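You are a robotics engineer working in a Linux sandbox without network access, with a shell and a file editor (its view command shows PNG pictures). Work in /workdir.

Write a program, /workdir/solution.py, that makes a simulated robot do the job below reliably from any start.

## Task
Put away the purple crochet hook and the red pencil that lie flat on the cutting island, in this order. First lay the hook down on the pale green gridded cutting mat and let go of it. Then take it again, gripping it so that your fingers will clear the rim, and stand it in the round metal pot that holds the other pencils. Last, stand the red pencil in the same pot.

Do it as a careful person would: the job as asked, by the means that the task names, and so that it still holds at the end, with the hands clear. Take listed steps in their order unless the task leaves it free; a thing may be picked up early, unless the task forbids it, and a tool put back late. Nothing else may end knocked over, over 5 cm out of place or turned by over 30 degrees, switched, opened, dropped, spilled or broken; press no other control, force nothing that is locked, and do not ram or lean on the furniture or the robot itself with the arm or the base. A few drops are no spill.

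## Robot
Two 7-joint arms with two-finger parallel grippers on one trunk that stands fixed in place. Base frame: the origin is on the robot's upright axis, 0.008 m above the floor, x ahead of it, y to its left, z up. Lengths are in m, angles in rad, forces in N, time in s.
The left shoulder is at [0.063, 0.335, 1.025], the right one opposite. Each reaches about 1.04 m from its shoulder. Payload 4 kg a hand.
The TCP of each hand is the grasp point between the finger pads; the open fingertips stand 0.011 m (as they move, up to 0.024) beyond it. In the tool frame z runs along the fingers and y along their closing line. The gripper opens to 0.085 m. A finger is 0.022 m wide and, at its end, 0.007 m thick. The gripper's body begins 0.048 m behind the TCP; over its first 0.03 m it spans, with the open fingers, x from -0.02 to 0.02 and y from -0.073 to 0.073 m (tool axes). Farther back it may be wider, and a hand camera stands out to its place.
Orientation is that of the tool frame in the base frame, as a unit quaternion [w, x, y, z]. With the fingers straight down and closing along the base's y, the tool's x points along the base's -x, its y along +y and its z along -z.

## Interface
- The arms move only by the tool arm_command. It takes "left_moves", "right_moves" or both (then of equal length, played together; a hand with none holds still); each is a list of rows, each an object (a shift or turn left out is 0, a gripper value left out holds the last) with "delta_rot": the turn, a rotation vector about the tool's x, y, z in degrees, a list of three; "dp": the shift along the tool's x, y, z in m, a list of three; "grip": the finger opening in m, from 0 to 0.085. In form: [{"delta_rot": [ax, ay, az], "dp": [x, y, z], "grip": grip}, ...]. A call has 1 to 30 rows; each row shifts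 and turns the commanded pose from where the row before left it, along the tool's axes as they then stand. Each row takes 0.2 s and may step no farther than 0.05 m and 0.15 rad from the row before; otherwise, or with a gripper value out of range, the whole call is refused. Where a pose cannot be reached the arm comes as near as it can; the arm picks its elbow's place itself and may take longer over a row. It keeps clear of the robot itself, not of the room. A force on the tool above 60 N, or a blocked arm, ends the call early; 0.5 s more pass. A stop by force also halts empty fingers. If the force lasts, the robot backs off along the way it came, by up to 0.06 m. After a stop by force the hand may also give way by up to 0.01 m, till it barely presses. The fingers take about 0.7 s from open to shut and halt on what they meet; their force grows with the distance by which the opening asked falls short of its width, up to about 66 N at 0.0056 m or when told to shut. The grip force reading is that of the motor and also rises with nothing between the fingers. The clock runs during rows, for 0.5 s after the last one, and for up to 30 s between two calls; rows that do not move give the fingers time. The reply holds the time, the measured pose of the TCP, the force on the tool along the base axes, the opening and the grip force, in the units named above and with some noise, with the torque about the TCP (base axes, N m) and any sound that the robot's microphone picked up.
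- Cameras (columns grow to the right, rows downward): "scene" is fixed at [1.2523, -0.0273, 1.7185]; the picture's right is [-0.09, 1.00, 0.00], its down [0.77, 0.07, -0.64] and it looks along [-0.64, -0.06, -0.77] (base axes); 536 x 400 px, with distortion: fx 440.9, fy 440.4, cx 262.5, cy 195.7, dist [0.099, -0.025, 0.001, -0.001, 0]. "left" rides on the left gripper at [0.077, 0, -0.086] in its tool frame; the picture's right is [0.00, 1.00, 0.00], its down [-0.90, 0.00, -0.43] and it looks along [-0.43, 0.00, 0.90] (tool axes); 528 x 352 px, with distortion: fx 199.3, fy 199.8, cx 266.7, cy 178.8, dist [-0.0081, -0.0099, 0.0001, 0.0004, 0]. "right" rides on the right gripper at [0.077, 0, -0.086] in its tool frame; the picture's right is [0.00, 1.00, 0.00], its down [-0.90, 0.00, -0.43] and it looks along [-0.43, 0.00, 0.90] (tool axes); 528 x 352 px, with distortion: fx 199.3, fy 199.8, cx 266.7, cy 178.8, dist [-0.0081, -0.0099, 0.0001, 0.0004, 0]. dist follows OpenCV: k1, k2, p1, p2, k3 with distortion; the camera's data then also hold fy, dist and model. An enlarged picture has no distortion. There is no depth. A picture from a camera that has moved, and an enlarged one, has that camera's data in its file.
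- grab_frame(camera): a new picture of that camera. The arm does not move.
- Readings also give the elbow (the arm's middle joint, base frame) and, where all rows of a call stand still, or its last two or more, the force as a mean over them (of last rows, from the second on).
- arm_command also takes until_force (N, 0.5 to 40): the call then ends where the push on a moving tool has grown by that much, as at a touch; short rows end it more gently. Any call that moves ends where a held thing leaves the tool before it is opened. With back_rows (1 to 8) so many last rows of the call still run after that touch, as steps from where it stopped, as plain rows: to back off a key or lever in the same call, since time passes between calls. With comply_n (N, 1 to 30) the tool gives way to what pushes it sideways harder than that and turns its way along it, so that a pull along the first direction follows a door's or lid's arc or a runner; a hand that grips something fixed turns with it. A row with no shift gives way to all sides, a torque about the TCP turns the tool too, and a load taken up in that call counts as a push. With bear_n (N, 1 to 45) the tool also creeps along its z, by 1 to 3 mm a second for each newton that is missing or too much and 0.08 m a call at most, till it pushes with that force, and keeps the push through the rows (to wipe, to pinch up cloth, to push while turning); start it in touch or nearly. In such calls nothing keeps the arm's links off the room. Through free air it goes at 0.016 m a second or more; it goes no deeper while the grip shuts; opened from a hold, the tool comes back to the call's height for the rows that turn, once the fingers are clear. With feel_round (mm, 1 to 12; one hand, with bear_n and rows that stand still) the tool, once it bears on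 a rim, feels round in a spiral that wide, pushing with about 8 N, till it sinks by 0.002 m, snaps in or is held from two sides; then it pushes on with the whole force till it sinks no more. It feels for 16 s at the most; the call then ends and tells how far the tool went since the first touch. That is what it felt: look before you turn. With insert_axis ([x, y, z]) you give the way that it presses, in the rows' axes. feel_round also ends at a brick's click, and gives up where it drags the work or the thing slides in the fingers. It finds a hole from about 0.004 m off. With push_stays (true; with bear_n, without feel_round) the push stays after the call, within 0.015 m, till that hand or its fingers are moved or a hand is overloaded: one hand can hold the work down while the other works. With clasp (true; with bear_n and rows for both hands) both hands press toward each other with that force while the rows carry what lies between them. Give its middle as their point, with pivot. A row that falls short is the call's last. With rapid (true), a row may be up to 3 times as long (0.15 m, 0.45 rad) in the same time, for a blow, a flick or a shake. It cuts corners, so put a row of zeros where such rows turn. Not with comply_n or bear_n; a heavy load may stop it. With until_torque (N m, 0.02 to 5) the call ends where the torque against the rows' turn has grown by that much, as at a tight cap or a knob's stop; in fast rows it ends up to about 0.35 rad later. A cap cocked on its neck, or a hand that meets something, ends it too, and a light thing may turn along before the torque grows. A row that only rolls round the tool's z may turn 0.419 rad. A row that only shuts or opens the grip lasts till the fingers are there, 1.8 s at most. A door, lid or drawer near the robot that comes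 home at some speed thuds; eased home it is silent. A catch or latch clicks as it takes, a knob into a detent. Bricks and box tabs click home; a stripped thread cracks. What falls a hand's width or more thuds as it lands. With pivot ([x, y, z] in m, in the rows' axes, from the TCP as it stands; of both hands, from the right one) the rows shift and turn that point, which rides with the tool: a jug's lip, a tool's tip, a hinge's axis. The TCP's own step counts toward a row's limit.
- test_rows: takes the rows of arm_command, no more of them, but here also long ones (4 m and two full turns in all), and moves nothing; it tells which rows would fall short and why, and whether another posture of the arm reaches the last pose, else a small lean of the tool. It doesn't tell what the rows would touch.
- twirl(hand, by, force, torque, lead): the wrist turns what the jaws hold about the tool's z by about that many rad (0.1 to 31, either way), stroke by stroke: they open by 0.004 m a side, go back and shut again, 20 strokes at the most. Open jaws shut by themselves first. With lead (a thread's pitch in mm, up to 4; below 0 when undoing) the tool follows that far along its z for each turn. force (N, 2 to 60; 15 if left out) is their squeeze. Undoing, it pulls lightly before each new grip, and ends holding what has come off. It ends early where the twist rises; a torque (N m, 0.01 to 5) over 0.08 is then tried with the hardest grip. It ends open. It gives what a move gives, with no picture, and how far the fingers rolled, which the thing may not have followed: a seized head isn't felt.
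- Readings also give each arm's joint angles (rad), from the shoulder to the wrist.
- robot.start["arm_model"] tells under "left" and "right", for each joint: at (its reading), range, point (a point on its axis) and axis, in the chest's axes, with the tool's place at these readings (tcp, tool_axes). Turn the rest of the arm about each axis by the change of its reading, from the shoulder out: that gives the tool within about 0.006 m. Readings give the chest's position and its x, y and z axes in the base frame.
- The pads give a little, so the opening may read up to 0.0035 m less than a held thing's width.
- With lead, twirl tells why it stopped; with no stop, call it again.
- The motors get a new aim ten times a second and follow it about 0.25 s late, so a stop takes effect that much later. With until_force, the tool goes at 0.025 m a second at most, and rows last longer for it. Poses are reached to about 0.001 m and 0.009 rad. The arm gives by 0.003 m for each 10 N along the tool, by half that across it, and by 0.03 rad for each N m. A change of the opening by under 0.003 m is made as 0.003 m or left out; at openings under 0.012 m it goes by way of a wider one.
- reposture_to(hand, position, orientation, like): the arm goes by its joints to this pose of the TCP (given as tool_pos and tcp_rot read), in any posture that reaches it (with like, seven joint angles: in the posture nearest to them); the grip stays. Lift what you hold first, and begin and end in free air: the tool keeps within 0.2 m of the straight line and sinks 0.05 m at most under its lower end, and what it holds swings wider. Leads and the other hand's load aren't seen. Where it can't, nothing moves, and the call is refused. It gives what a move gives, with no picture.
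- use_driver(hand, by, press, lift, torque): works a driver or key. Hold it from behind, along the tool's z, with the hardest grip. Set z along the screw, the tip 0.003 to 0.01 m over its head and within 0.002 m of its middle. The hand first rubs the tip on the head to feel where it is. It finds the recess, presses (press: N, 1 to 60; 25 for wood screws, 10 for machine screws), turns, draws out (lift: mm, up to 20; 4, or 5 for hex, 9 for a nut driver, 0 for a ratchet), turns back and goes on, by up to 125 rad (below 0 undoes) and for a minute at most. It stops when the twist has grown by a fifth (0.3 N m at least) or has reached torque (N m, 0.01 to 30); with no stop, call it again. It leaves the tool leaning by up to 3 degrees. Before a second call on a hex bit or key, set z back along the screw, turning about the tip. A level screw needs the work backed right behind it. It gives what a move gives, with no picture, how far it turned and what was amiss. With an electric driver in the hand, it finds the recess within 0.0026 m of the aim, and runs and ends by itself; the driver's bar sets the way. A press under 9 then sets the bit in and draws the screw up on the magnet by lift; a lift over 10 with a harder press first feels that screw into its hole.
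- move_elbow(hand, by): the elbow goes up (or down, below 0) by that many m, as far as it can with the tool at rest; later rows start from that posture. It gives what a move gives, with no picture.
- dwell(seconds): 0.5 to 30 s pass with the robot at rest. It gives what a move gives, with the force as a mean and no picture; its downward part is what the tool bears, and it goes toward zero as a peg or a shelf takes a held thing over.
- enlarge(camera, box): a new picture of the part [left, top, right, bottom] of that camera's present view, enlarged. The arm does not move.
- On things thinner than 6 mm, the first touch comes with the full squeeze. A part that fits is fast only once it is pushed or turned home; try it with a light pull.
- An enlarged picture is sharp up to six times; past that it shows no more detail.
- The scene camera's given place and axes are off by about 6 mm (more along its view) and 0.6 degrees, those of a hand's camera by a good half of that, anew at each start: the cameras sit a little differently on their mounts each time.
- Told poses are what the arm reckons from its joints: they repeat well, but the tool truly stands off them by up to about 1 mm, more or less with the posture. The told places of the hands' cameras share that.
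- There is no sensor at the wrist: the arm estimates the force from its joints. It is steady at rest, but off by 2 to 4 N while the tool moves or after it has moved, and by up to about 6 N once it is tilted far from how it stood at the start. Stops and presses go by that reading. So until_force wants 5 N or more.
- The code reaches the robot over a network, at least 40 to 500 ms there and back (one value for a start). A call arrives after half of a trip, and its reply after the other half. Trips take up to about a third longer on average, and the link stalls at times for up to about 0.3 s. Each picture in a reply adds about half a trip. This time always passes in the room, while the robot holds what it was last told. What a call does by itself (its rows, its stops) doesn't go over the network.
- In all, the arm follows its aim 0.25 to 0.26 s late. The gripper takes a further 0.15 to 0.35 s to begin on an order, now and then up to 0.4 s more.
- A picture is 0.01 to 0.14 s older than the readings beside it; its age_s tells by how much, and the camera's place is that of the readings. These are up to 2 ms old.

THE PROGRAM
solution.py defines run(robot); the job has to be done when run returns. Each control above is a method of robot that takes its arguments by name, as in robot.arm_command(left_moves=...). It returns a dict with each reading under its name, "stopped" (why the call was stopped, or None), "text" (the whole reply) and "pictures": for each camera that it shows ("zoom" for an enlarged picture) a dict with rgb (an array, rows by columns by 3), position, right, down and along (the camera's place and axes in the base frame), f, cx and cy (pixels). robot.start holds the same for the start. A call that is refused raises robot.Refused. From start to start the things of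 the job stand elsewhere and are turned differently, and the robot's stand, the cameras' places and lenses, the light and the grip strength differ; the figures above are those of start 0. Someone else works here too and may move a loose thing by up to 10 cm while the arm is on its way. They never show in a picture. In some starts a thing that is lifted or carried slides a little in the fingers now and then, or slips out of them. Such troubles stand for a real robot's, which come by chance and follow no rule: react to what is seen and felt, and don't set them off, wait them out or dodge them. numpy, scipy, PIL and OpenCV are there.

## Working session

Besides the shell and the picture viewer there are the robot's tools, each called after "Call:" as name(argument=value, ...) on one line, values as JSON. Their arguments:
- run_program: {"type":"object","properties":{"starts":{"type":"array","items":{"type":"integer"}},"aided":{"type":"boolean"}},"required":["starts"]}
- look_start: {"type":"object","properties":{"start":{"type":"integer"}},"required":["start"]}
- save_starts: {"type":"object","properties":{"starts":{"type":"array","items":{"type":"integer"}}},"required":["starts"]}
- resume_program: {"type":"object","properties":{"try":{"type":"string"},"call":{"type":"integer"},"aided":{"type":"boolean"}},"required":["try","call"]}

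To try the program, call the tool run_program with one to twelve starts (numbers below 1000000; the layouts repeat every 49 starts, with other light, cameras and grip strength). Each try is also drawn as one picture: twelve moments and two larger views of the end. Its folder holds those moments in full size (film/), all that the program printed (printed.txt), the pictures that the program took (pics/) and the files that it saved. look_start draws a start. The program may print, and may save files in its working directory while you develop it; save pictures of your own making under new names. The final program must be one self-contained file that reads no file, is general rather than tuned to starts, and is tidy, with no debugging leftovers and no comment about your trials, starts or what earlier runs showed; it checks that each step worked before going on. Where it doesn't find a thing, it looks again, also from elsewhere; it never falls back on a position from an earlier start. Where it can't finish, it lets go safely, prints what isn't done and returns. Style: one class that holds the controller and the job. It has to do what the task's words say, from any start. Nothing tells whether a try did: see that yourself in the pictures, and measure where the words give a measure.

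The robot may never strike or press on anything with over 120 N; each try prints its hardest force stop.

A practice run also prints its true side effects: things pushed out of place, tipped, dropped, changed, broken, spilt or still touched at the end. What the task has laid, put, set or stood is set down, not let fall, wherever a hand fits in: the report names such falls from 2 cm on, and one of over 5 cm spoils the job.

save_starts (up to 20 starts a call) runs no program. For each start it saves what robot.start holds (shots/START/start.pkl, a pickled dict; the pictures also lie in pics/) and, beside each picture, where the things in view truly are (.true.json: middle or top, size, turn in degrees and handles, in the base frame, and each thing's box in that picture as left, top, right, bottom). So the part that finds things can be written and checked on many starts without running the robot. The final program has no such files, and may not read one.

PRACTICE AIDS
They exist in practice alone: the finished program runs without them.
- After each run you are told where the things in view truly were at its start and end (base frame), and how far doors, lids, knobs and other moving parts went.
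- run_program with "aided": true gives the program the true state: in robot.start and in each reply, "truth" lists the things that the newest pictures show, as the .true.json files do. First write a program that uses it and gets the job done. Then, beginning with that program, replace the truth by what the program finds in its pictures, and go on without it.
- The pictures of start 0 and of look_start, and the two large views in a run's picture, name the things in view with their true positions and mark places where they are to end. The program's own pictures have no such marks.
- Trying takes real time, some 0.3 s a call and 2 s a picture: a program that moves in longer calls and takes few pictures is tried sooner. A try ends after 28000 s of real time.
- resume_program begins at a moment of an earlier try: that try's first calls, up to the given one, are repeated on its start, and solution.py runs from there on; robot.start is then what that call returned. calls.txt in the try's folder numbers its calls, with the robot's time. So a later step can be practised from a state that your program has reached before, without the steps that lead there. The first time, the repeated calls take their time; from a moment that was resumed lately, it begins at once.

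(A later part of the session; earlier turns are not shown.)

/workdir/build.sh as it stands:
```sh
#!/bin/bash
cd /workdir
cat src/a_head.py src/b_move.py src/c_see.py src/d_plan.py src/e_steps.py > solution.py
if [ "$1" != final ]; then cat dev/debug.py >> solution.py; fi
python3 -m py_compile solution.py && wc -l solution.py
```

```bash
cd /workdir && cat src/d_plan.py src/e_steps.py
```

```text
    # ------------------------------------------------------------------ planning

    def map_gaps(self, without=None):
        """Set the field of distances from what lies on the island, leaving one rod out."""
        relief = self.relief.copy()
        for name, place in self.lying.items():
            line = along_rod(place, np.arange(0, RODS[name].length, 0.001))[:, None]
            strip = line + np.arange(-0.024, 0.025, 0.002)[:, None] * way(place[3] + np.pi / 2)
            if name != without:
                np.maximum.at(relief, self.cells(strip[:, 11:14]), strip[:, 11:14, 2] - self.top + 0.005)
            elif line[..., 2].min() > self.top + 0.02:
                np.minimum.at(relief, self.cells(strip), strip[..., 2] - self.top - 0.014)
        heights = np.arange(0, 0.2, CELL)[:, None, None]
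        self.field = (ndimage.distance_transform_edt(heights >= relief) * CELL).astype(np.float32)

    def gaps(self, points):
        """The distances of points from the pot, from what stands in it and from other things."""
        height = points[..., 2] - self.top
        level = np.clip(np.rint(height / CELL), 0, len(self.field) - 1).astype(int)
        gaps = self.field[(level, *self.cells(points))] + np.maximum(height - level * CELL, 0)
        if self.pot is not None:
            out = norm(points[..., :2] - self.pot[:2]) - POT_RADIUS
            gaps = np.minimum(gaps, np.hypot(out, np.maximum(height - POT_HEIGHT, 0)))
            near = (out < 0.13) & (height < PENCIL_TOPS + 0.12)
            stems = self.stems.query(points[near], distance_upper_bound=0.13)[0] - 0.0045
            gaps[near] = np.minimum(gaps[near], stems)
        return gaps

    @staticmethod
    def spheres(opening, grasp=None):
        """The spheres that fill out a hand and the rod in it."""
        if grasp is None:
            return hand_spheres(opening)
        (butt, axis), rod = rod_in_hand(grasp), RODS[grasp.name]
        along = np.linspace(0.004, rod.length - 0.002, 20)
        radii = np.where(along < rod.body, rod.width, rod.neck) / 2
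        return np.vstack([hand_spheres(opening), np.c_[butt + along[:, None] * axis, radii]])

    def cost(self, hand, poses, spheres, room=0.012, floor=-1.0):
        """How bad poses are for nearing the arm's limits, or for leaving less than room
        between the arm and other things or a level floor that high over the top."""
        axes, span = tool_axes(poses[..., 3:]), self.span(hand, poses)
        length = norm(span)
        unit = span / length[..., None]
        along = np.minimum((length ** 2 + UPPER_ARM ** 2 - FOREARM ** 2) / (2 * length), UPPER_ARM)[..., None]
        above = UP - unit * unit[..., 2:]
        elbow = along * unit + np.sqrt(UPPER_ARM ** 2 - along ** 2) * above / norm(above)[..., None]
        bend = np.arccos(np.clip(dot(span - elbow, axes[..., 2]) / norm(span - elbow), -1, 1))
        twist = np.abs(wrap(poses[..., 3] - bearing(span)))
        costs = (excess(length, 0.69, 0.02) + excess(length, LONGEST_SPAN, 0.0004) + excess(-length, -0.38, 0.03)
                 + excess(bend, 1.75, 0.07) + excess(twist, 2.35, 0.12) + (twist / np.pi) ** 2
                 + excess(-norm(span[..., :2]), -0.25, 0.03))
        for side, pose in self.missed:
            apart = norm(poses[..., :3] - pose[:3]) + 0.15 * norm(wrap(poses[..., 3:] - pose[3:]))
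            costs = costs + (side == hand) * excess(-apart, -0.08, 0.008)
        fit, share = costs < WORST_COST, np.array([0.25, 0.5, 0.75, 1.0])
        forearm = self.shoulders[hand] + span[fit][:, None] + share[:, None] * (elbow - span)[fit][:, None]
        centres = poses[fit][:, None, :3] + spheres[:, :3] @ axes[fit].transpose(0, 2, 1)
        centres, radii = np.concatenate([centres, forearm], 1), np.r_[spheres[:, 3], 0.05 + 0.02 * share]
        gap = (np.minimum(self.gaps(centres), centres[..., 2] - self.top - floor) - radii).min(1, initial=1)
        costs[fit] += excess(-gap, -room, room / 3) + excess(-gap, 0, 0.001)
        return costs

    def plan_route(self, hand, goal, boldness):
        """The poses of a smooth route to a goal that keeps well clear of things."""
        ends = np.array([self.pose(hand), self.unwound(hand, goal)])
        held = self.held if self.held and self.held.hand == hand else None
        spheres = self.spheres(self.opening(hand), held)
        t = (1 - np.cos(np.linspace(0, np.pi, 32)))[:, None] / 2
        blend = np.hstack([(1 - t) ** 3, 3 * t * (1 - t) ** 2, 3 * t ** 2 * (1 - t), t ** 3])
        distance = min(norm(ends[1] - ends[0]), 0.3)
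        mean = raised(np.array([[0.8, 0.2], [0.2, 0.8]]) @ ends, distance / 4)
        spread = np.array([0.3, 0.3, 0.3, 1.5, 1.2, 0.5]) * distance * boldness
        for _ in range(7):
            pulls = mean + spread * self.random.normal(size=(120, 2, 6)) * np.sign(np.arange(120))[:, None, None]
            routes = self.within_reach(hand, blend[:, ::3] @ ends + blend[:, 1:3] @ pulls)
            moves = np.diff(routes, axis=1)
            lengths = norm(moves[..., :3]) + 0.1 * norm(moves[..., 3:])
            costs = self.cost(hand, routes[:, 1:], spheres, 0.045, 0.015) + excess(np.abs(routes[:, 1:, 5]), 0, 0.3)
            order = np.argsort(dot(lengths, costs + 4))
            mean, spread = pulls[order[:12]].mean(0), 0.7 * pulls[order[:12]].std(0) + 0.3 * spread
        route = routes[order[0]]
        costs = self.cost(hand, route, spheres)
        if costs.max() > max(costs[0], costs[-1]) + 30:
            self.missed.append((hand, goal))
            raise Trouble(f"the {hand} hand has no clear route")
        return route[1:]

    def plan_entry(self, grasp, start=None):
        """The cost and the poses of the best way to stand a held rod in a gap between the pencils,
        from about a start pose if one is given."""
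        rod, (butt, axis) = RODS[grasp.name], rod_in_hand(grasp)
        end = butt if grasp.turn else butt + rod.length * axis
        if norm(end - grasp.point) < POT_HEIGHT or grasp.pitch < 0.5 or grasp.turn not in ENDS[grasp.name]:
            return np.inf, None
        turns = np.radians(np.arange(0, 360, 10))
        gap, lean, heading = (a.ravel() for a in np.meshgrid(turns, [0.07, 0.13, 0.19, 0.25], turns))
        floor = np.r_[self.pot[:2], self.top + POT_FLOOR]
        upright = tool_axes(np.c_[heading, np.tile([grasp.pitch - np.pi / 2, 0], (len(heading), 1))])
        homeward, spheres = bearing(self.shoulders[grasp.hand] - floor), self.spheres(thickness(grasp) + PLAY * 0.7, grasp)

        def poses(which, slant, out):
            axes = tipping(homeward, slant * out) @ tipping(gap[which], lean[which] * (1 - out)) @ upright[which]
            tip = floor + 0.009 * (1 - out) * way(gap[which]) + out * (PENCIL_TOPS + 0.01) * UP
            return tool_pose(tip - axes @ end, axes)

        resting = floor + 0.045 * way(gap) + (POT_HEIGHT + 0.01) * UP
        costs = excess(-self.stems.query(resting)[0], -0.03, 0.007) + excess(-lean, -0.25, 0.08)
        if start is not None:
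            costs += excess(np.abs(wrap(heading - start[3])), 0.5, 0.1)
        best = np.argsort(costs + self.cost(grasp.hand, poses(slice(None), 0, 0), spheres))[:60]
        paths = np.stack([np.stack([poses(best, slant, out) for out in np.linspace(1, 0, 15) ** 1.5], 1)
                          for slant in (0, 0.2, 0.4)])
        along = self.cost(grasp.hand, paths, spheres)
        costs = costs[best] + along.max(-1) + along.mean(-1)
        if start is not None:
            costs += excess(norm(paths[..., 0, :3] - start[:3]) + 0.1 * norm(wrap(paths[..., 0, 3:] - start[3:])), 0.01, 0.03)
        return costs.min(), paths[np.unravel_index(np.argmin(costs), costs.shape)]

    @staticmethod
    def grasps(name):
        """The ways to grip a rod that lies flat, with the fingertips just off the ground."""
        rod, found = RODS[name], []
        pitches = np.radians([-25, -12, 0, 10, 20, 30, 40, 50, 60])
        for hand, reach, turn, pitch in product(HANDS, rod.reaches, (0, np.pi), pitches):
            ahead, up = np.array([np.cos(pitch), 0, np.sin(pitch)]), np.array([np.sin(pitch), 0, -np.cos(pitch)])
            corner = np.array([-HALF_FINGER * np.clip(pitch / 0.3, -1, 1), 0, FINGERTIP])
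            low = HALF_FINGER * abs(np.sin(pitch)) + FINGERTIP * np.cos(pitch) + PAD_LIFT
            found.append(Grasp(hand, name, (corner @ ahead) * ahead + (rod.height / 2 - low) * up, reach, turn, pitch))
        return found

    @staticmethod
    def poses_at(grasp, places, rolls):
        """The poses in which a grasp has its rod at places, each a butt, a heading and a slope."""
        pitch = grasp.pitch + places[..., 4] * np.cos(grasp.turn)
        angles = np.stack(np.broadcast_arrays(places[..., 3] + grasp.turn, pitch, rolls), -1)
        return np.concatenate([places[..., :3] - tool_axes(angles) @ rod_in_hand(grasp)[0], angles], -1)

    def rate_places(self, grasp, places, laying):
        """The costs of taking a rod from places, or of laying it there, and the best roll for each."""
        rolls = np.radians([0, -10, 10, -20, 20] if laying else [0, -4, 4, -8, 8])
        poses = self.poses_at(grasp, places[:, None], rolls)
        spheres = self.spheres(thickness(grasp) + PLAY, grasp if laying else None)
        costs = self.cost(grasp.hand, poses, spheres) + excess(np.abs(rolls), 0, 0.15 if laying else 0.04)
        costs += excess(norm(self.span(grasp.hand, raised(poses, HOVER))), LONGEST_SPAN, 0.005)
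        costs += excess(np.abs(poses[..., 4] - 0.3), 0.76, 0.02)
        return costs.min(1), rolls[costs.argmin(1)]

    def find_spots(self, name):
        """Places where a rod can lie flat and clear of things, and the cost of each."""
        rod = RODS[name]
        room = sum(ndimage.distance_transform_edt(area) for area in (self.bare, self.free)) * CELL
        centres = MAP_CORNER + CELL * self.random.choice(np.argwhere(room > 0.014), 40000)
        headings = self.random.uniform(-np.pi, np.pi, len(centres))
        ahead = way(headings)[:, :2]
        lines = centres[:, None] + np.linspace(-0.5, 0.5, 21)[:, None] * rod.length * ahead[:, None]
        least = room[self.cells(lines)].min(1)
        order = np.argsort(-least)[:np.sum(least > 0.014)]
        order = order[np.unique(np.rint(np.c_[centres / 0.05, headings / 0.4][order]), axis=0, return_index=True)[1]]
        heights = self.ground(centres[order]) + rod.height / 2
        places = np.c_[(centres - ahead * rod.length / 2)[order], heights, headings[order], 0 * heights]
        return places, excess(-least[order], -0.035, 0.007)

    def choose_grasp(self, name):
        """The grasp and the roll that lead into the pot at the least cost, by way of the mat where
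        that is asked. Also sets the outlook: the cost of going on from each spot."""
        self.map_gaps(name)
        self.spots, crowding = self.find_spots(name)
        grasps = self.grasps(name)
        balance = np.array([((grasp.reach - RODS[name].body / 2) / 0.06) ** 2 + STEP_COST for grasp in grasps])
        take, lay = (np.array([self.rate_places(grasp, self.spots, laying)[0] for grasp in grasps])
                     for laying in (False, True))
        take += balance[:, None]
        holding = np.array([self.plan_entry(grasp)[0] for grasp in grasps])

        def outlook():
            return crowding + (take + holding[:, None]).min(0)

        holding = np.minimum(holding, (lay + outlook()).min(1, initial=np.inf))
        self.outlook = outlook()
        if name in self.awaits_mat:
            on_mat = self.mat[self.cells(self.spots)]
            holding = (lay + self.outlook)[:, on_mat].min(1, initial=np.inf)
            self.outlook = np.where(on_mat, self.outlook, outlook())
        holding = np.minimum(holding, (lay + self.outlook).min(1, initial=np.inf))
        costs, rolls = np.array([self.rate_places(grasp, self.lying[name][None], False) for grasp in grasps])[..., 0].T
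        best = np.argmin(costs + balance + holding)
        self.debug = costs[best], holding[best]
        if costs[best] + holding[best] > WORST_COST:
            raise Trouble(f"there is no safe way to take the {name}")
        return grasps[best], rolls[best]

    # ------------------------------------------------------------------ looking round

    def survey(self):
        """Map the island from above with both hands and find the pot and the rods."""
        if self.field is None:
            self.follow({hand: raised(self.pose(hand), max(EYE_HEIGHT - 0.11 - self.pose(hand)[2], 0))
                         for hand in HANDS})
        stations = [(0.43, 0.24), (0.55, 0.28), (0.67, 0.24), (0.63, 0.10), (0.47, 0.09), (0.36, 0.14)]
        shots = {hand: [] for hand in HANDS}
        for hand in HANDS:
            if self.field is not None:
                self.park(hand)
            self.grip(hand, WIDE_OPEN)
        for pair in zip(stations, stations[::-1]):
            stopped = self.follow({hand: camera_pose(np.array([x, side * y, EYE_HEIGHT]), 0, x)
                                   for (hand, side), (x, y) in zip(HANDS.items(), pair)})
            if stopped:
                raise Trouble(stopped)
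            for hand in HANDS:
                shots[hand].append(self.snap(hand, [64, 0, 464, 267]))
        for hand in HANDS:
            if not self.mount[hand].any():
                self.calibrate(hand, shots[hand])
        views = {hand: [self.view(hand, *shot) for shot in series] for hand, series in shots.items()}
        self.digest(views)

    def digest(self, views):
        plain = self.map_surfaces(views, self.map_heights(views))
        views = views["left"] + views["right"]
        self.pot = self.find_pot(views)
        if self.pot is None:
            raise Trouble("the pot was not found")
        cells = self.level_grid(MAP_CORNER, MAP_SHAPE, CELL, self.top)
        self.relief[(norm(cells - self.pot) < POT_RADIUS + 0.025) & (self.relief > 0.07)] = 0
        self.relief[norm(cells - self.pot) < POT_RADIUS + 0.008] = 0
        self.lying = {name: self.find_rod(name, views) for name in set(RODS) - self.standing}
        self.lying = {name: place for name, place in self.lying.items() if place is not None}
        self.map_free_top(plain & (norm(cells - self.pot) > POT_RADIUS + 0.02))
        self.map_gaps()
        self.set_stems([])
        self.inspected = False

    def set_stems(self, stems):
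        """Note what stands in the pot. Where nothing is known, there may be pencils all round."""
        ring = way(np.radians(np.arange(0, 360, 10)))
        stems = stems or zip(self.pot + 0.024 * ring, self.pot + POT_RADIUS * ring + PENCIL_TOPS * UP)
        self.stems = cKDTree(np.vstack([np.linspace(foot, top, 80) for foot, top in stems]))

    def look_round(self, place, half, bottom, top):
        """Views of a block round a place from four sides above it, by the nearer hand."""
        hand = self.held.hand if self.held else min(HANDS, key=lambda h: norm(place[:3] - self.shoulders[h]))
        heading, views = bearing(place[:3] - self.shoulders[hand]), []
        far = norm(place[:2] - self.shoulders[hand][:2])
        back, pitch = max(far - 0.7, 0), 0.6 + 1.5 * max(far - 0.7, 0)
        for ahead, left in ((-0.1, 0), (-0.05, 0.06), (0, 0), (-0.05, -0.06)):
            eye = np.r_[place[:2], EYE_HEIGHT] + (ahead - back) * way(heading) + left * way(heading + np.pi / 2)
            pose = self.within_reach(hand, camera_pose(eye, heading, pitch))
            if views:
                self.go(hand, pose, 0.03)
            else:
                self.travel(hand, pose)
                if not self.held:
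                    self.grip(hand, WIDE_OPEN)
            views.append(self.look_at(hand, self.block(place, half, self.top + bottom, self.top + top)))
        return views

    def inspect_pot(self):
        """Find the pot's place exactly, its pencils, and which of the rods stand in it."""
        for half in (0.062, 0.17, 0.062):
            views = self.look_round(self.pot, half, POT_HEIGHT - 0.02, POT_HEIGHT + 0.05)
            pot = self.find_pot(views, self.pot)
            if pot is None:
                continue
            shift, self.pot = norm(pot - self.pot), pot
            if half < 0.1 and shift < 0.015:
                rods = {name: self.find_standing(name, views) for name in RODS}
                self.standing = {name for name in RODS if rods[name]}
                self.set_stems(self.find_pencils(views) + [rods[name] for name in self.standing])
                self.inspected = True
                return
        self.pot = None
        raise Trouble("the pot is no longer where it was")

    def locate(self, name):
        """Look for a rod round where it was last, then in the pot, then all over the island."""
        place = self.last_seen.pop(name, None)
        if place is not None:
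            place = self.find_rod(name, self.look_round(place, 0.2, 0, 0.03), place)
        if place is not None and norm(along_rod(place, RODS[name].length / 2)[:2] - self.pot[:2]) > POT_RADIUS:
            self.lying[name] = place
            return
        self.inspect_pot()
        if name not in self.standing:
            self.survey()
            if name not in self.lying:
                raise Trouble(f"the {name} was not found")

    def lose(self, name, near):
        """Forget where a rod is, except roughly."""
        self.lying.pop(name, None)
        self.held, self.last_seen[name] = None, near[:3]

    # ------------------------------------------------------------------ the steps

    def hover(self, hand, pose, *heights):
        return self.within_reach(hand, np.array([raised(pose, height) for height in heights]))

    def check_hold(self):
        """Make sure that the rod is still between the fingers, and note how it lies there now."""
        if self.opening(self.held.hand) < 0.003:
            raise Trouble(f"the {self.held.name} has slipped out")
        self.held = self.measure_hold(self.held)

    def pick(self, name):
        """Grip a rod that lies flat and lift it a little."""
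        grasp, roll = self.choose_grasp(name)
        hand, rod, place = grasp.hand, RODS[name], self.lying[name]
        self.travel(hand, self.hover(hand, self.poses_at(grasp, place, roll), HOVER)[0], thickness(grasp) + PLAY)
        ends = along_rod(place, [-0.03, rod.length + 0.02])
        view = self.look_at(hand, np.vstack([self.block(end, 0.025, end[2], end[2]) for end in ends]))
        fit = self.fit_rod(name, self.without_pot(view), np.r_[along_rod(place, rod.body / 2), place[3:]])
        seen = fit and np.r_[along_rod(fit[0], -rod.body / 2), fit[0][3:]]
        self.debug = fit and (seen, fit[1], fit[2])
        self.lose(name, ends.mean(0))
        if not fit or fit[1] < 0.5 or norm(seen[:2] - place[:2]) > 0.012 or abs(seen[3] - place[3]) > 0.1:
            raise Trouble(f"the {name} has moved")
        self.go(hand, self.hover(hand, self.poses_at(grasp, seen, roll), HOVER - 0.01, 0.01), 0.01)
        if self.touch(hand, 0.017 if seen[4] == 0 else 0.013):
            self.go(hand, raised(self.pose(hand), PAD_LIFT))
        self.grip(hand, 0)
        if not 0.003 < self.opening(hand) < rod.width + 0.003:
            raise Trouble(f"the grip missed the {name}")
        self.held = grasp
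        self.go(hand, self.hover(hand, self.pose(hand), HOVER), 0.01)

    def lay(self, spot, roll):
        """Lay the held rod down at a spot and let go of it."""
        hand, name = self.held.hand, self.held.name
        self.travel(hand, self.hover(hand, self.poses_at(self.held, spot, roll), HOVER)[0])
        self.check_hold()
        self.go(hand, self.hover(hand, self.poses_at(self.held, spot, roll), HOVER - 0.01, 0.012), 0.01)
        if not self.touch(hand, 0.022):
            raise Trouble(f"there is nothing to lay the {name} on")
        self.go(hand, raised(self.pose(hand), PAD_LIFT + PLAY / 2 * abs(np.sin(roll))))
        self.grip(hand, self.opening(hand) + PLAY)
        self.held, self.lying[name] = None, spot
        self.go(hand, self.hover(hand, self.pose(hand), HOVER), 0.01)
        if self.mat[self.cells(spot)]:
            self.awaits_mat.discard(name)

    def stand(self, path):
        """Lead the held rod into the pot, set it down and let go of it."""
        hand, name = self.held.hand, self.held.name
        self.travel(hand, path[0])
        self.check_hold()
        cost, path = self.plan_entry(self.held, path[0])
        self.debug = cost, path
        if cost > WORST_COST / 8:
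            raise Trouble(f"the {name} has shifted in the fingers")
        self.go(hand, np.vstack([path[:-4], raised(path[-1], 0.016)]), 0.008)
        self.touch(hand, 0.022)
        self.grip(hand, self.opening(hand) + PLAY * 0.7)
        self.lose(name, self.pot)
        self.go(hand, path[-3:5:-1], 0.008)
        self.inspect_pot()

    def put_down(self):
        """Take the held rod into the pot, or else to the spot from which it goes there best."""
        self.check_hold()
        cost, path = (np.inf, None) if self.held.name in self.awaits_mat else self.plan_entry(self.held)
        costs, rolls = self.rate_places(self.held, self.spots, True)
        best = np.argmin(costs + self.outlook)
        if cost < costs[best] + self.outlook[best]:
            self.stand(path)
        else:
            self.lay(self.spots[best], rolls[best])

    def recover(self):
        """After trouble, note a rod that was lost and take low hands up from the top."""
        if self.held and self.opening(self.held.hand) < 0.003:
            self.lose(self.held.name, self.pose(self.held.hand))
        for hand in HANDS:
            if not self.held and self.opening(hand) < 0.015:
                self.grip(hand, self.opening(hand) + PLAY)
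            if self.top and self.pose(hand)[2] < self.top + 0.05:
                self.follow({hand: self.hover(hand, self.pose(hand), HOVER)}, 0.01)

    def advance(self, name):
        """Take the next step toward having a rod stand in the pot."""
        if self.held:
            self.put_down()
        elif self.pot is None:
            self.survey()
        elif not self.inspected:
            self.inspect_pot()
        elif name not in self.lying:
            self.locate(name)
        else:
            self.pick(name)

    def run(self):
        for name in RODS:
            for _ in range(TRIES):
                if name in self.standing:
                    break
                try:
                    self.advance(name)
                except (Trouble, self.robot.Refused) as trouble:
                    print(trouble)
                    self.recover()
        for hand in HANDS:
            self.park(hand)


def run(robot):
    Job(robot).run()
```

```bash
cd /workdir && cat dev/debug.py; ls runs dev
```

```text
# ---- DEV ONLY ----
import pickle, time, traceback
np.set_printoptions(precision=4, suppress=True, linewidth=220)
import builtins
_out = open('dbg.txt', 'w')
def print(*a, **k): builtins.print(*a, file=_out, flush=True)
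class Proxy:
    def __init__(s, r):
        s.r, s.start, s.Refused, s.log, s.seen, s.clock = r, r.start, r.Refused, [], {}, 0; s.tag = ''
        s.note(r.start)
    def note(s, r):
        s.clock = r.get('clock', s.clock)
        for t in r.get('truth', []):
            n = t['name']
            if 'centre' not in t and n != 'cutting mat': continue
            if n == 'pencil' and abs(t['size'][2] - 0.16) < 0.001 and (t['tilt'] > 25 or 'pencil pot' in s.seen and 'white' in s.seen and norm(np.array(t['centre']) - s.seen['white']['centre']) > 0.012): n = 'red'
            if n == 'pencil' and abs(t['size'][2] - 0.16) < 0.001: n = 'white'
            if n in ('pencil', 'thread tangle', 'cutting mat') and 'centre' in t: continue
            old = s.seen.get(n)
            if old and 'centre' in t and 'centre' in old and norm(np.array(t['centre']) - old['centre']) > 0.004 and (n not in ('red', 'crochet hook') or not s.job.held and 'stand' not in s.tag and 'lay' not in s.tag) and 'portfolio' not in n and 'book' not in n:
                print('[%d %.0f] MOVED' % (len(s.log) + 1, s.clock), n, old['centre'], old.get('yaw'), '->', t['centre'], t.get('yaw'), t.get('tilt'), s.tag)
            s.seen[n] = t
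    def __getattr__(s, name):
        f = getattr(s.r, name)
        def call(**k):
            r = f(**k); s.note(r)
            s.log.append((name, {a: b for a, b in k.items() if 'moves' not in a}, r, getattr(s, 'tag', '')))
            return r
        return call
def _traced(name, show):
    f = getattr(Job, name)
    def g(self, *a, **k):
        t0 = time.process_time(); old = getattr(self.robot, 'tag', ''); self.robot.tag = old + '/' + name
        try: r = f(self, *a, **k)
        except Trouble as e:
            if not hasattr(e, 'told'): e.told = 1; print('[%d %.0f] !! %s: %s' % (len(self.robot.log), self.robot.clock, name, e))
            raise
        finally: self.robot.tag = old
        o = show(self, a, r)
        if o is not None: print('[%d %.0f] %s %s' % (len(self.robot.log), self.robot.clock, name, o))
        return r
    setattr(Job, name, g)
def _true(self, name):
    t = self.robot.seen.get('crochet hook' if name == 'hook' else 'red')
    return t and (np.array(t['centre']), np.radians(t['yaw'] + (90 if name == 'hook' else -90)), t['tilt'])
def _rod(self, a, r):
    if r is None: return a[0] + ' None %s' % (_true(self, a[0]),)
    o = '%s %s %s' % (a[0], r, np.round(self.debug, 2)); t = _true(self, a[0])
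    if t:
        e = r[:3] + way(r[3]) * RODS[a[0]].length / 2 - t[0]
        o += ' err al %.1f ac %.1f z %.1f an %.1f' % (1000 * e @ way(t[1]), 1000 * e @ way(t[1] + np.pi / 2), 1000 * e[2], np.degrees(wrap(r[3] - t[1])))
    return o
def _pot(self, a, r):
    t = self.robot.seen.get('pencil pot')
    return '%s %s %s' % (r, np.round(self.debug, 2), '' if r is None or not t else ((r + 0.06 * UP - t['centre']) * 1000).round(1))
def _st(self, h): return '%s q%s F%s w%.4f' % (self.pose(h), np.round(self.reading[h + '_joint angles'], 1), self.reading[h + '_contact_force'], self.opening(h))
_traced('find_rod', _rod); _traced('find_pot', _pot)
def _hold(self, a, r):
    t = _true(self, r.name); o = ''
    if t:
        tcp, ax = self.frame(r.hand); b, d = rod_in_hand(r); c = (t[0] - tcp) @ ax - (b + d * RODS[r.name].length / 2)
        o = 'centre err along %.1f across %.1f y %.1f' % (1000 * c @ d, 1000 * c @ np.cross(d, [0, 1, 0]), 1000 * c[1])
    return '%s w%.4f reach %.4f pitch %.1f %s %s' % (r.name, self.opening(r.hand), r.reach, np.degrees(r.pitch), np.round(self.debug, 2) if r is not a[0] else 'UNSEEN', o)
_traced('measure_hold', _hold)
def _stand(self, a, r):
    for n, k in (('hook', 'crochet hook'), ('pencil', 'red')):
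        t = self.robot.seen.get(k)
        if n in self.standing and t: print('   FINAL', n, ((np.array(t['centre']) - self.robot.seen['pencil pot']['centre']) * 1000).round(), 'span', round(t['foot_top_z'][1] - t['foot_top_z'][0], 3), t['tilt'])
_traced('stand', _stand)
_traced('find_pencils', lambda s, a, r: len(r))
_traced('find_standing', lambda s, a, r: '%s %.2f' % (a[0], s.debug) if s.debug > 0.3 else None)
_traced('choose_grasp', lambda s, a, r: '%s %s reach %.3f turn %.0f pitch %.0f roll %.0f %s' % (r[0].name, r[0].hand, r[0].reach, np.degrees(r[0].turn), np.degrees(r[0].pitch), np.degrees(r[1]), np.round(s.debug, 1)))
_traced('touch', lambda s, a, r: '%s %s' % (r, _st(s, a[0])) + (' cost %.1f dz %.1f' % (s.debug[0], 1000 * (s.pose(a[0])[2] - s.debug[1][-1][2])) if 'stand' in s.robot.tag else ''))
_traced('pick', lambda s, a, r: None)
for _n in ('lay', 'recover', 'survey', 'inspect_pot', 'travel', 'check_hold', 'locate'):
    if hasattr(Job, _n): _traced(_n, lambda s, a, r: None)
def run(robot):
    p = Proxy(robot); j = p.job = Job(p)
    try: j.run()
    except Exception: print(traceback.format_exc()); builtins.print(traceback.format_exc()[-300:])
    finally:
        keep = {k: v for k, v in j.__dict__.items() if k not in ('robot', 'field', 'held')}
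        pickle.dump((robot.start, p.log, keep), open('log.pkl', 'wb'))
        builtins.print('standing', j.standing); print('END', p.clock, len(p.log), 'standing', j.standing, 'cpu', time.process_time())
dev:
base.py
cloud1.pkl
cloud11.pkl
cloud14.pkl
cloud16.pkl
cloud17.pkl
cloud18.pkl
cloud19.pkl
cloud2.pkl
cloud21.pkl
cloud22.pkl
cloud27.pkl
cloud7.pkl
data.py
debug.py
h1.pkl
h11.pkl
h14.pkl
h16.pkl
h17.pkl
h18.pkl
h19.pkl
h2.pkl
h21.pkl
h22.pkl
h27.pkl
h7.pkl
mont.py
off.py
pics.py
t1.py
t2.py
t3.py
t4.py
t5.py
t6.py
t7.py
t8.py
t9.py
track.py

runs:
003_start0
004_start0
005_start0
006_start1
006_start11
006_start14
006_start16
006_start17
006_start18
006_start19
006_start2
006_start21
006_start22
006_start27
006_start7
007_start0
007_start1
007_start16
007_start2
008_start0
009_start0
009_start1
```

```bash
cd /workdir && ./build.sh && nproc
```

```text
1220 solution.py
2
```

Call:
run_program(starts=[0,1,2,16,22,7], aided=true)

```text
start 0: the program ran to its end; ended at 310 s after 147 calls; force stops 0; side effects: none; picture: runs/010_start0/film.png
truly, at the start (base frame, m): crochet hook middle [0.707, -0.022, 0.927], turned 167.0 degrees; cutting mat top [0.787, -0.277, 0.925], turned -176.0 degrees; pencil pot top [0.69, 0.158, 0.926], turned -176.0 degrees; pencil middle [0.637, 0.094, 0.926], turned -174.0 degrees; thread tangle middle [0.544, -0.152, 0.929], turned -114.0 degrees; marking chalk middle [0.645, -0.228, 0.929], turned -156.0 degrees; pin box middle [0.538, 0.028, 0.934], turned -176.0 degrees; thread tangle middle [0.565, -0.411, 0.929], turned -112.0 degrees; thimble middle [0.636, -0.347, 0.936], turned -176.0 degrees; pencil middle [0.654, 0.165, 1.012], turned -177.0 degrees; pencil middle [0.656, 0.144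, 1.009], turned -177.0 degrees; thread catcher middle [0.561, 0.269, 0.793], turned -176.0 degrees; pencil middle [0.701, 0.12, 1.014], turned -176.0 degrees; pencil middle [0.696, 0.196, 1.01], turned -176.0 degrees; pencil pot middle [0.69, 0.158, 0.982], turned -176.0 degrees; pencil middle [0.726, 0.141, 1.018], turned -176.0 degrees
truly, at the end (base frame, m): crochet hook middle [0.672, 0.184, 0.998], turned -138.0 degrees; cutting mat top [0.787, -0.277, 0.925], turned -176.0 degrees; pencil pot top [0.69, 0.158, 0.926], turned -176.0 degrees; pencil middle [0.665, 0.136, 1.003], turned -1.0 degrees; thread tangle middle [0.565, -0.411, 0.929], turned -112.0 degrees
truly, parts that move: near island drawer slides from 0 (shut) to 312 (open) mm: 0 at the start, 0 to 0 on the way, 0 at the end
standing {'hook', 'pencil'}

start 1: the program ran to its end; ended at 462 s after 357 calls; force stops 0; side effects: hook is still touched; picture: runs/010_start1/film.png
truly, at the start (base frame, m): crochet hook middle [0.664, -0.072, 0.93], turned 46.0 degrees; cutting mat top [0.92, -0.045, 0.928], turned -95.0 degrees; pencil middle [0.53, -0.135, 0.929], turned -94.0 degrees; pencil middle [0.461, -0.039, 1.009], turned -96.0 degrees; pencil middle [0.438, -0.061, 1.013], turned -95.0 degrees; pencil middle [0.497, -0.041, 1.021], turned -95.0 degrees; pencil middle [0.514, -0.068, 1.017], turned -95.0 degrees; pencil middle [0.462, -0.108, 1.015], turned -96.0 degrees; pencil pot middle [0.475, -0.073, 0.985], turned -95.0 degrees; pencil middle [0.483, -0.109, 1.012], turned -96.0 degrees; pattern portfolio middle [0.59, 0.228, 0.969], turned -93.0 degrees; pattern portfolio middle [0.589, 0.219, 0.961], turned -81.0 degrees; pattern portfolio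 middle [0.586, 0.22, 0.95], turned -92.0 degrees; thread catcher middle [0.344, -0.183, 0.796], turned -95.0 degrees; pattern portfolio middle [0.591, 0.21, 0.931], turned -89.0 degrees; pattern portfolio middle [0.598, 0.225, 0.94], turned -81.0 degrees
truly, at the end (base frame, m): crochet hook middle [0.293, -0.42, 1.273], turned 90.0 degrees; cutting mat top [0.917, -0.046, 0.928], turned -96.0 degrees; pencil middle [0.53, -0.135, 0.929], turned -94.0 degrees; pencil middle [0.462, -0.108, 1.015], turned -96.0 degrees; pencil middle [0.483, -0.109, 1.012], turned -96.0 degrees; pattern portfolio middle [0.59, 0.228, 0.969], turned -93.0 degrees; thread catcher middle [0.344, -0.183, 0.796], turned -95.0 degrees; pattern portfolio middle [0.589, 0.219, 0.961], turned -81.0 degrees; pin box middle [0.579, -0.244, 0.937], turned -95.0 degrees
truly, parts that move: near island drawer slides from 0 (shut) to 312 (open) mm: 0 at the start, 0 to 0 on the way, 0 at the end
standing set()

start 2: the program ran to its end; ended at 244 s after 130 calls; force stops 0; side effects: none; picture: runs/010_start2/film.png
truly, at the start (base frame, m): crochet hook middle [0.775, -0.017, 0.937], turned 178.0 degrees; cutting mat top [0.774, -0.314, 0.935], turned 176.0 degrees; pencil middle [0.671, 0.073, 0.936], turned 178.0 degrees; thread tangle middle [0.548, -0.16, 0.939], turned -121.0 degrees; pin box middle [0.564, 0.019, 0.944], turned 176.0 degrees; marking chalk middle [0.638, -0.248, 0.939], turned -164.0 degrees; thread catcher middle [0.617, 0.256, 0.803], turned 176.0 degrees; pencil middle [0.696, 0.142, 1.022], turned 176.0 degrees; thread tangle middle [0.537, -0.42, 0.939], turned -119.0 degrees; pencil middle [0.695, 0.12, 1.019], turned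 176.0 degrees; thimble middle [0.615, -0.364, 0.946], turned 176.0 degrees; pencil middle [0.742, 0.167, 1.02], turned 176.0 degrees; pencil middle [0.737, 0.091, 1.024], turned 176.0 degrees; pencil pot middle [0.731, 0.129, 0.992], turned 176.0 degrees; pencil middle [0.765, 0.145, 1.016], turned 176.0 degrees; pencil middle [0.764, 0.109, 1.027], turned 177.0 degrees
truly, at the end (base frame, m): crochet hook middle [0.713, 0.154, 1.007], turned -138.0 degrees; cutting mat top [0.774, -0.314, 0.935], turned 176.0 degrees; pencil pot top [0.731, 0.13, 0.936], turned 176.0 degrees; pencil middle [0.735, 0.124, 1.0], turned -36.0 degrees; thread tangle middle [0.537, -0.42, 0.939], turned -119.0 degrees; thimble middle [0.615, -0.364, 0.946], turned 176.0 degrees
truly, parts that move: near island drawer slides from 0 (shut) to 312 (open) mm: 0 at the start, 0 to 0 on the way, 0 at the end
standing {'hook', 'pencil'}

start 16: the program ran to its end; ended at 273 s after 137 calls; force stops 0; side effects: none; picture: runs/010_start16/film.png
truly, at the start (base frame, m): crochet hook middle [0.496, 0.071, 0.932], turned -94.0 degrees; cutting mat top [0.886, 0.073, 0.929], turned 85.0 degrees; pencil middle [0.504, -0.062, 0.93], turned -91.0 degrees; pencil middle [0.435, -0.039, 1.017], turned -93.0 degrees; pencil middle [0.457, -0.038, 1.013], turned -93.0 degrees; pencil middle [0.409, 0.007, 1.014], turned -92.0 degrees; pencil middle [0.43, 0.031, 1.01], turned -92.0 degrees; pencil middle [0.485, 0.004, 1.018], turned -92.0 degrees; pencil middle [0.467, 0.031, 1.022], turned -92.0 degrees; pencil pot middle [0.447, -0.003, 0.986], turned -92.0 degrees; thread catcher middle [0.322, -0.12, 0.797], turned -92.0 degrees; pin box middle [0.56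, -0.168, 0.939], turned 88.0 degrees; pattern portfolio middle [0.546, 0.303, 0.97], turned -90.0 degrees; pattern portfolio middle [0.545, 0.295, 0.962], turned -78.0 degrees; pattern portfolio middle [0.542, 0.296, 0.951], turned -88.0 degrees; pattern portfolio middle [0.547, 0.286, 0.932], turned -85.0 degrees
truly, at the end (base frame, m): crochet hook middle [0.423, -0.023, 1.002], turned -120.0 degrees; cutting mat top [0.886, 0.073, 0.929], turned 85.0 degrees; pencil pot top [0.447, -0.003, 0.93], turned -92.0 degrees; pencil middle [0.473, -0.024, 1.009], turned 24.0 degrees; pattern portfolio middle [0.546, 0.303, 0.97], turned -90.0 degrees; pattern portfolio middle [0.545, 0.295, 0.962], turned -78.0 degrees; pattern portfolio middle [0.542, 0.296, 0.951], turned -88.0 degrees; pattern portfolio middle [0.554, 0.301, 0.941], turned -77.0 degrees; pattern portfolio middle [0.547, 0.286, 0.932], turned -85.0 degrees
truly, parts that move: near island drawer slides from 0 (shut) to 312 (open) mm: 0 at the start, 0 to 0 on the way, 0 at the end
standing {'hook', 'pencil'}

start 22: the program ran to its end; ended at 660 s after 393 calls; force stops 0; side effects: none; picture: runs/010_start22/film.png
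truly, at the start (base frame, m): crochet hook middle [0.865, -0.082, 0.93], turned -116.0 degrees; cutting mat top [0.896, 0.218, 0.927], turned 132.0 degrees; pencil middle [0.787, -0.217, 0.928], turned -46.0 degrees; pencil middle [0.669, -0.202, 1.008], turned -48.0 degrees; pencil middle [0.671, -0.234, 1.012], turned -48.0 degrees; pencil middle [0.696, -0.177, 1.02], turned -48.0 degrees; pattern portfolio middle [0.562, 0.074, 0.968], turned -46.0 degrees; pattern portfolio middle [0.567, 0.067, 0.96], turned -34.0 degrees; pattern portfolio middle [0.565, 0.066, 0.949], turned -44.0 degrees; pencil middle [0.721, -0.248, 1.015], turned -48.0 degrees; pencil pot middle [0.705, -0.215, 0.984], turned -48.0 degrees; pencil middle [0.728, -0.183, 1.016], turned -48.0 degrees; pattern portfolio middle [0.57, 0.078, 0.939], turned -33.0 degrees; pencil middle [0.737, -0.233, 1.011], turned -49.0 degrees; pattern portfolio middle [0.575, 0.062, 0.93], turned -41.0 degrees
truly, at the end (base frame, m): crochet hook middle [0.773, 0.259, 0.933], turned 155.0 degrees; cutting mat top [0.896, 0.218, 0.927], turned 132.0 degrees; pencil pot top [0.701, -0.215, 0.928], turned -49.0 degrees; pencil middle [0.703, -0.218, 0.993], turned 32.0 degrees
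truly, parts that move: near island drawer slides from 0 (shut) to 312 (open) mm: 0 at the start, 0 to 0 on the way, 0 at the end
standing {'pencil'}

start 7: the program ran to its end; ended at 320 s after 172 calls; force stops 0; side effects: pencil was pushed out of place; picture: runs/010_start7/film.png
truly, at the start (base frame, m): crochet hook middle [0.602, 0.028, 0.945], turned -2.0 degrees; cutting mat top [0.893, 0.067, 0.942], turned -92.0 degrees; pencil middle [0.51, -0.047, 0.943], turned -92.0 degrees; pencil middle [0.441, 0.061, 1.035], turned -6.0 degrees; pencil middle [0.469, 0.078, 1.031], turned -6.0 degrees; pencil middle [0.438, 0.025, 1.023], turned -6.0 degrees; pencil middle [0.461, 0.002, 1.027], turned -6.0 degrees; pencil middle [0.509, 0.047, 1.026], turned -7.0 degrees; pencil pot middle [0.473, 0.039, 0.999], turned -6.0 degrees; pencil middle [0.508, 0.025, 1.03], turned -6.0 degrees; thread catcher middle [0.328, -0.109, 0.81], turned -92.0 degrees; pin box middle [0.567, -0.154, 0.952], turned -92.0 degrees; pattern portfolio middle [0.546, 0.309, 0.975], turned -77.0 degrees; pattern portfolio middle [0.546, 0.317, 0.983], turned -89.0 degrees; pattern portfolio middle [0.543, 0.31, 0.964], turned -88.0 degrees; pattern portfolio middle [0.548, 0.3, 0.945], turned -85.0 degrees
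truly, at the end (base frame, m): crochet hook middle [0.484, 0.011, 1.015], turned -161.0 degrees; cutting mat top [0.89, 0.068, 0.942], turned -92.0 degrees; pencil pot top [0.472, 0.038, 0.943], turned -7.0 degrees; pencil middle [0.445, 0.052, 1.02], turned -100.0 degrees; pattern portfolio middle [0.546, 0.317, 0.983], turned -89.0 degrees; pattern portfolio middle [0.546, 0.309, 0.975], turned -77.0 degrees; pattern portfolio middle [0.543, 0.31, 0.964], turned -88.0 degrees; pattern portfolio middle [0.555, 0.315, 0.954], turned -77.0 degrees; pattern portfolio middle [0.548, 0.3, 0.945], turned -85.0 degrees
standing {'hook', 'pencil'}
```

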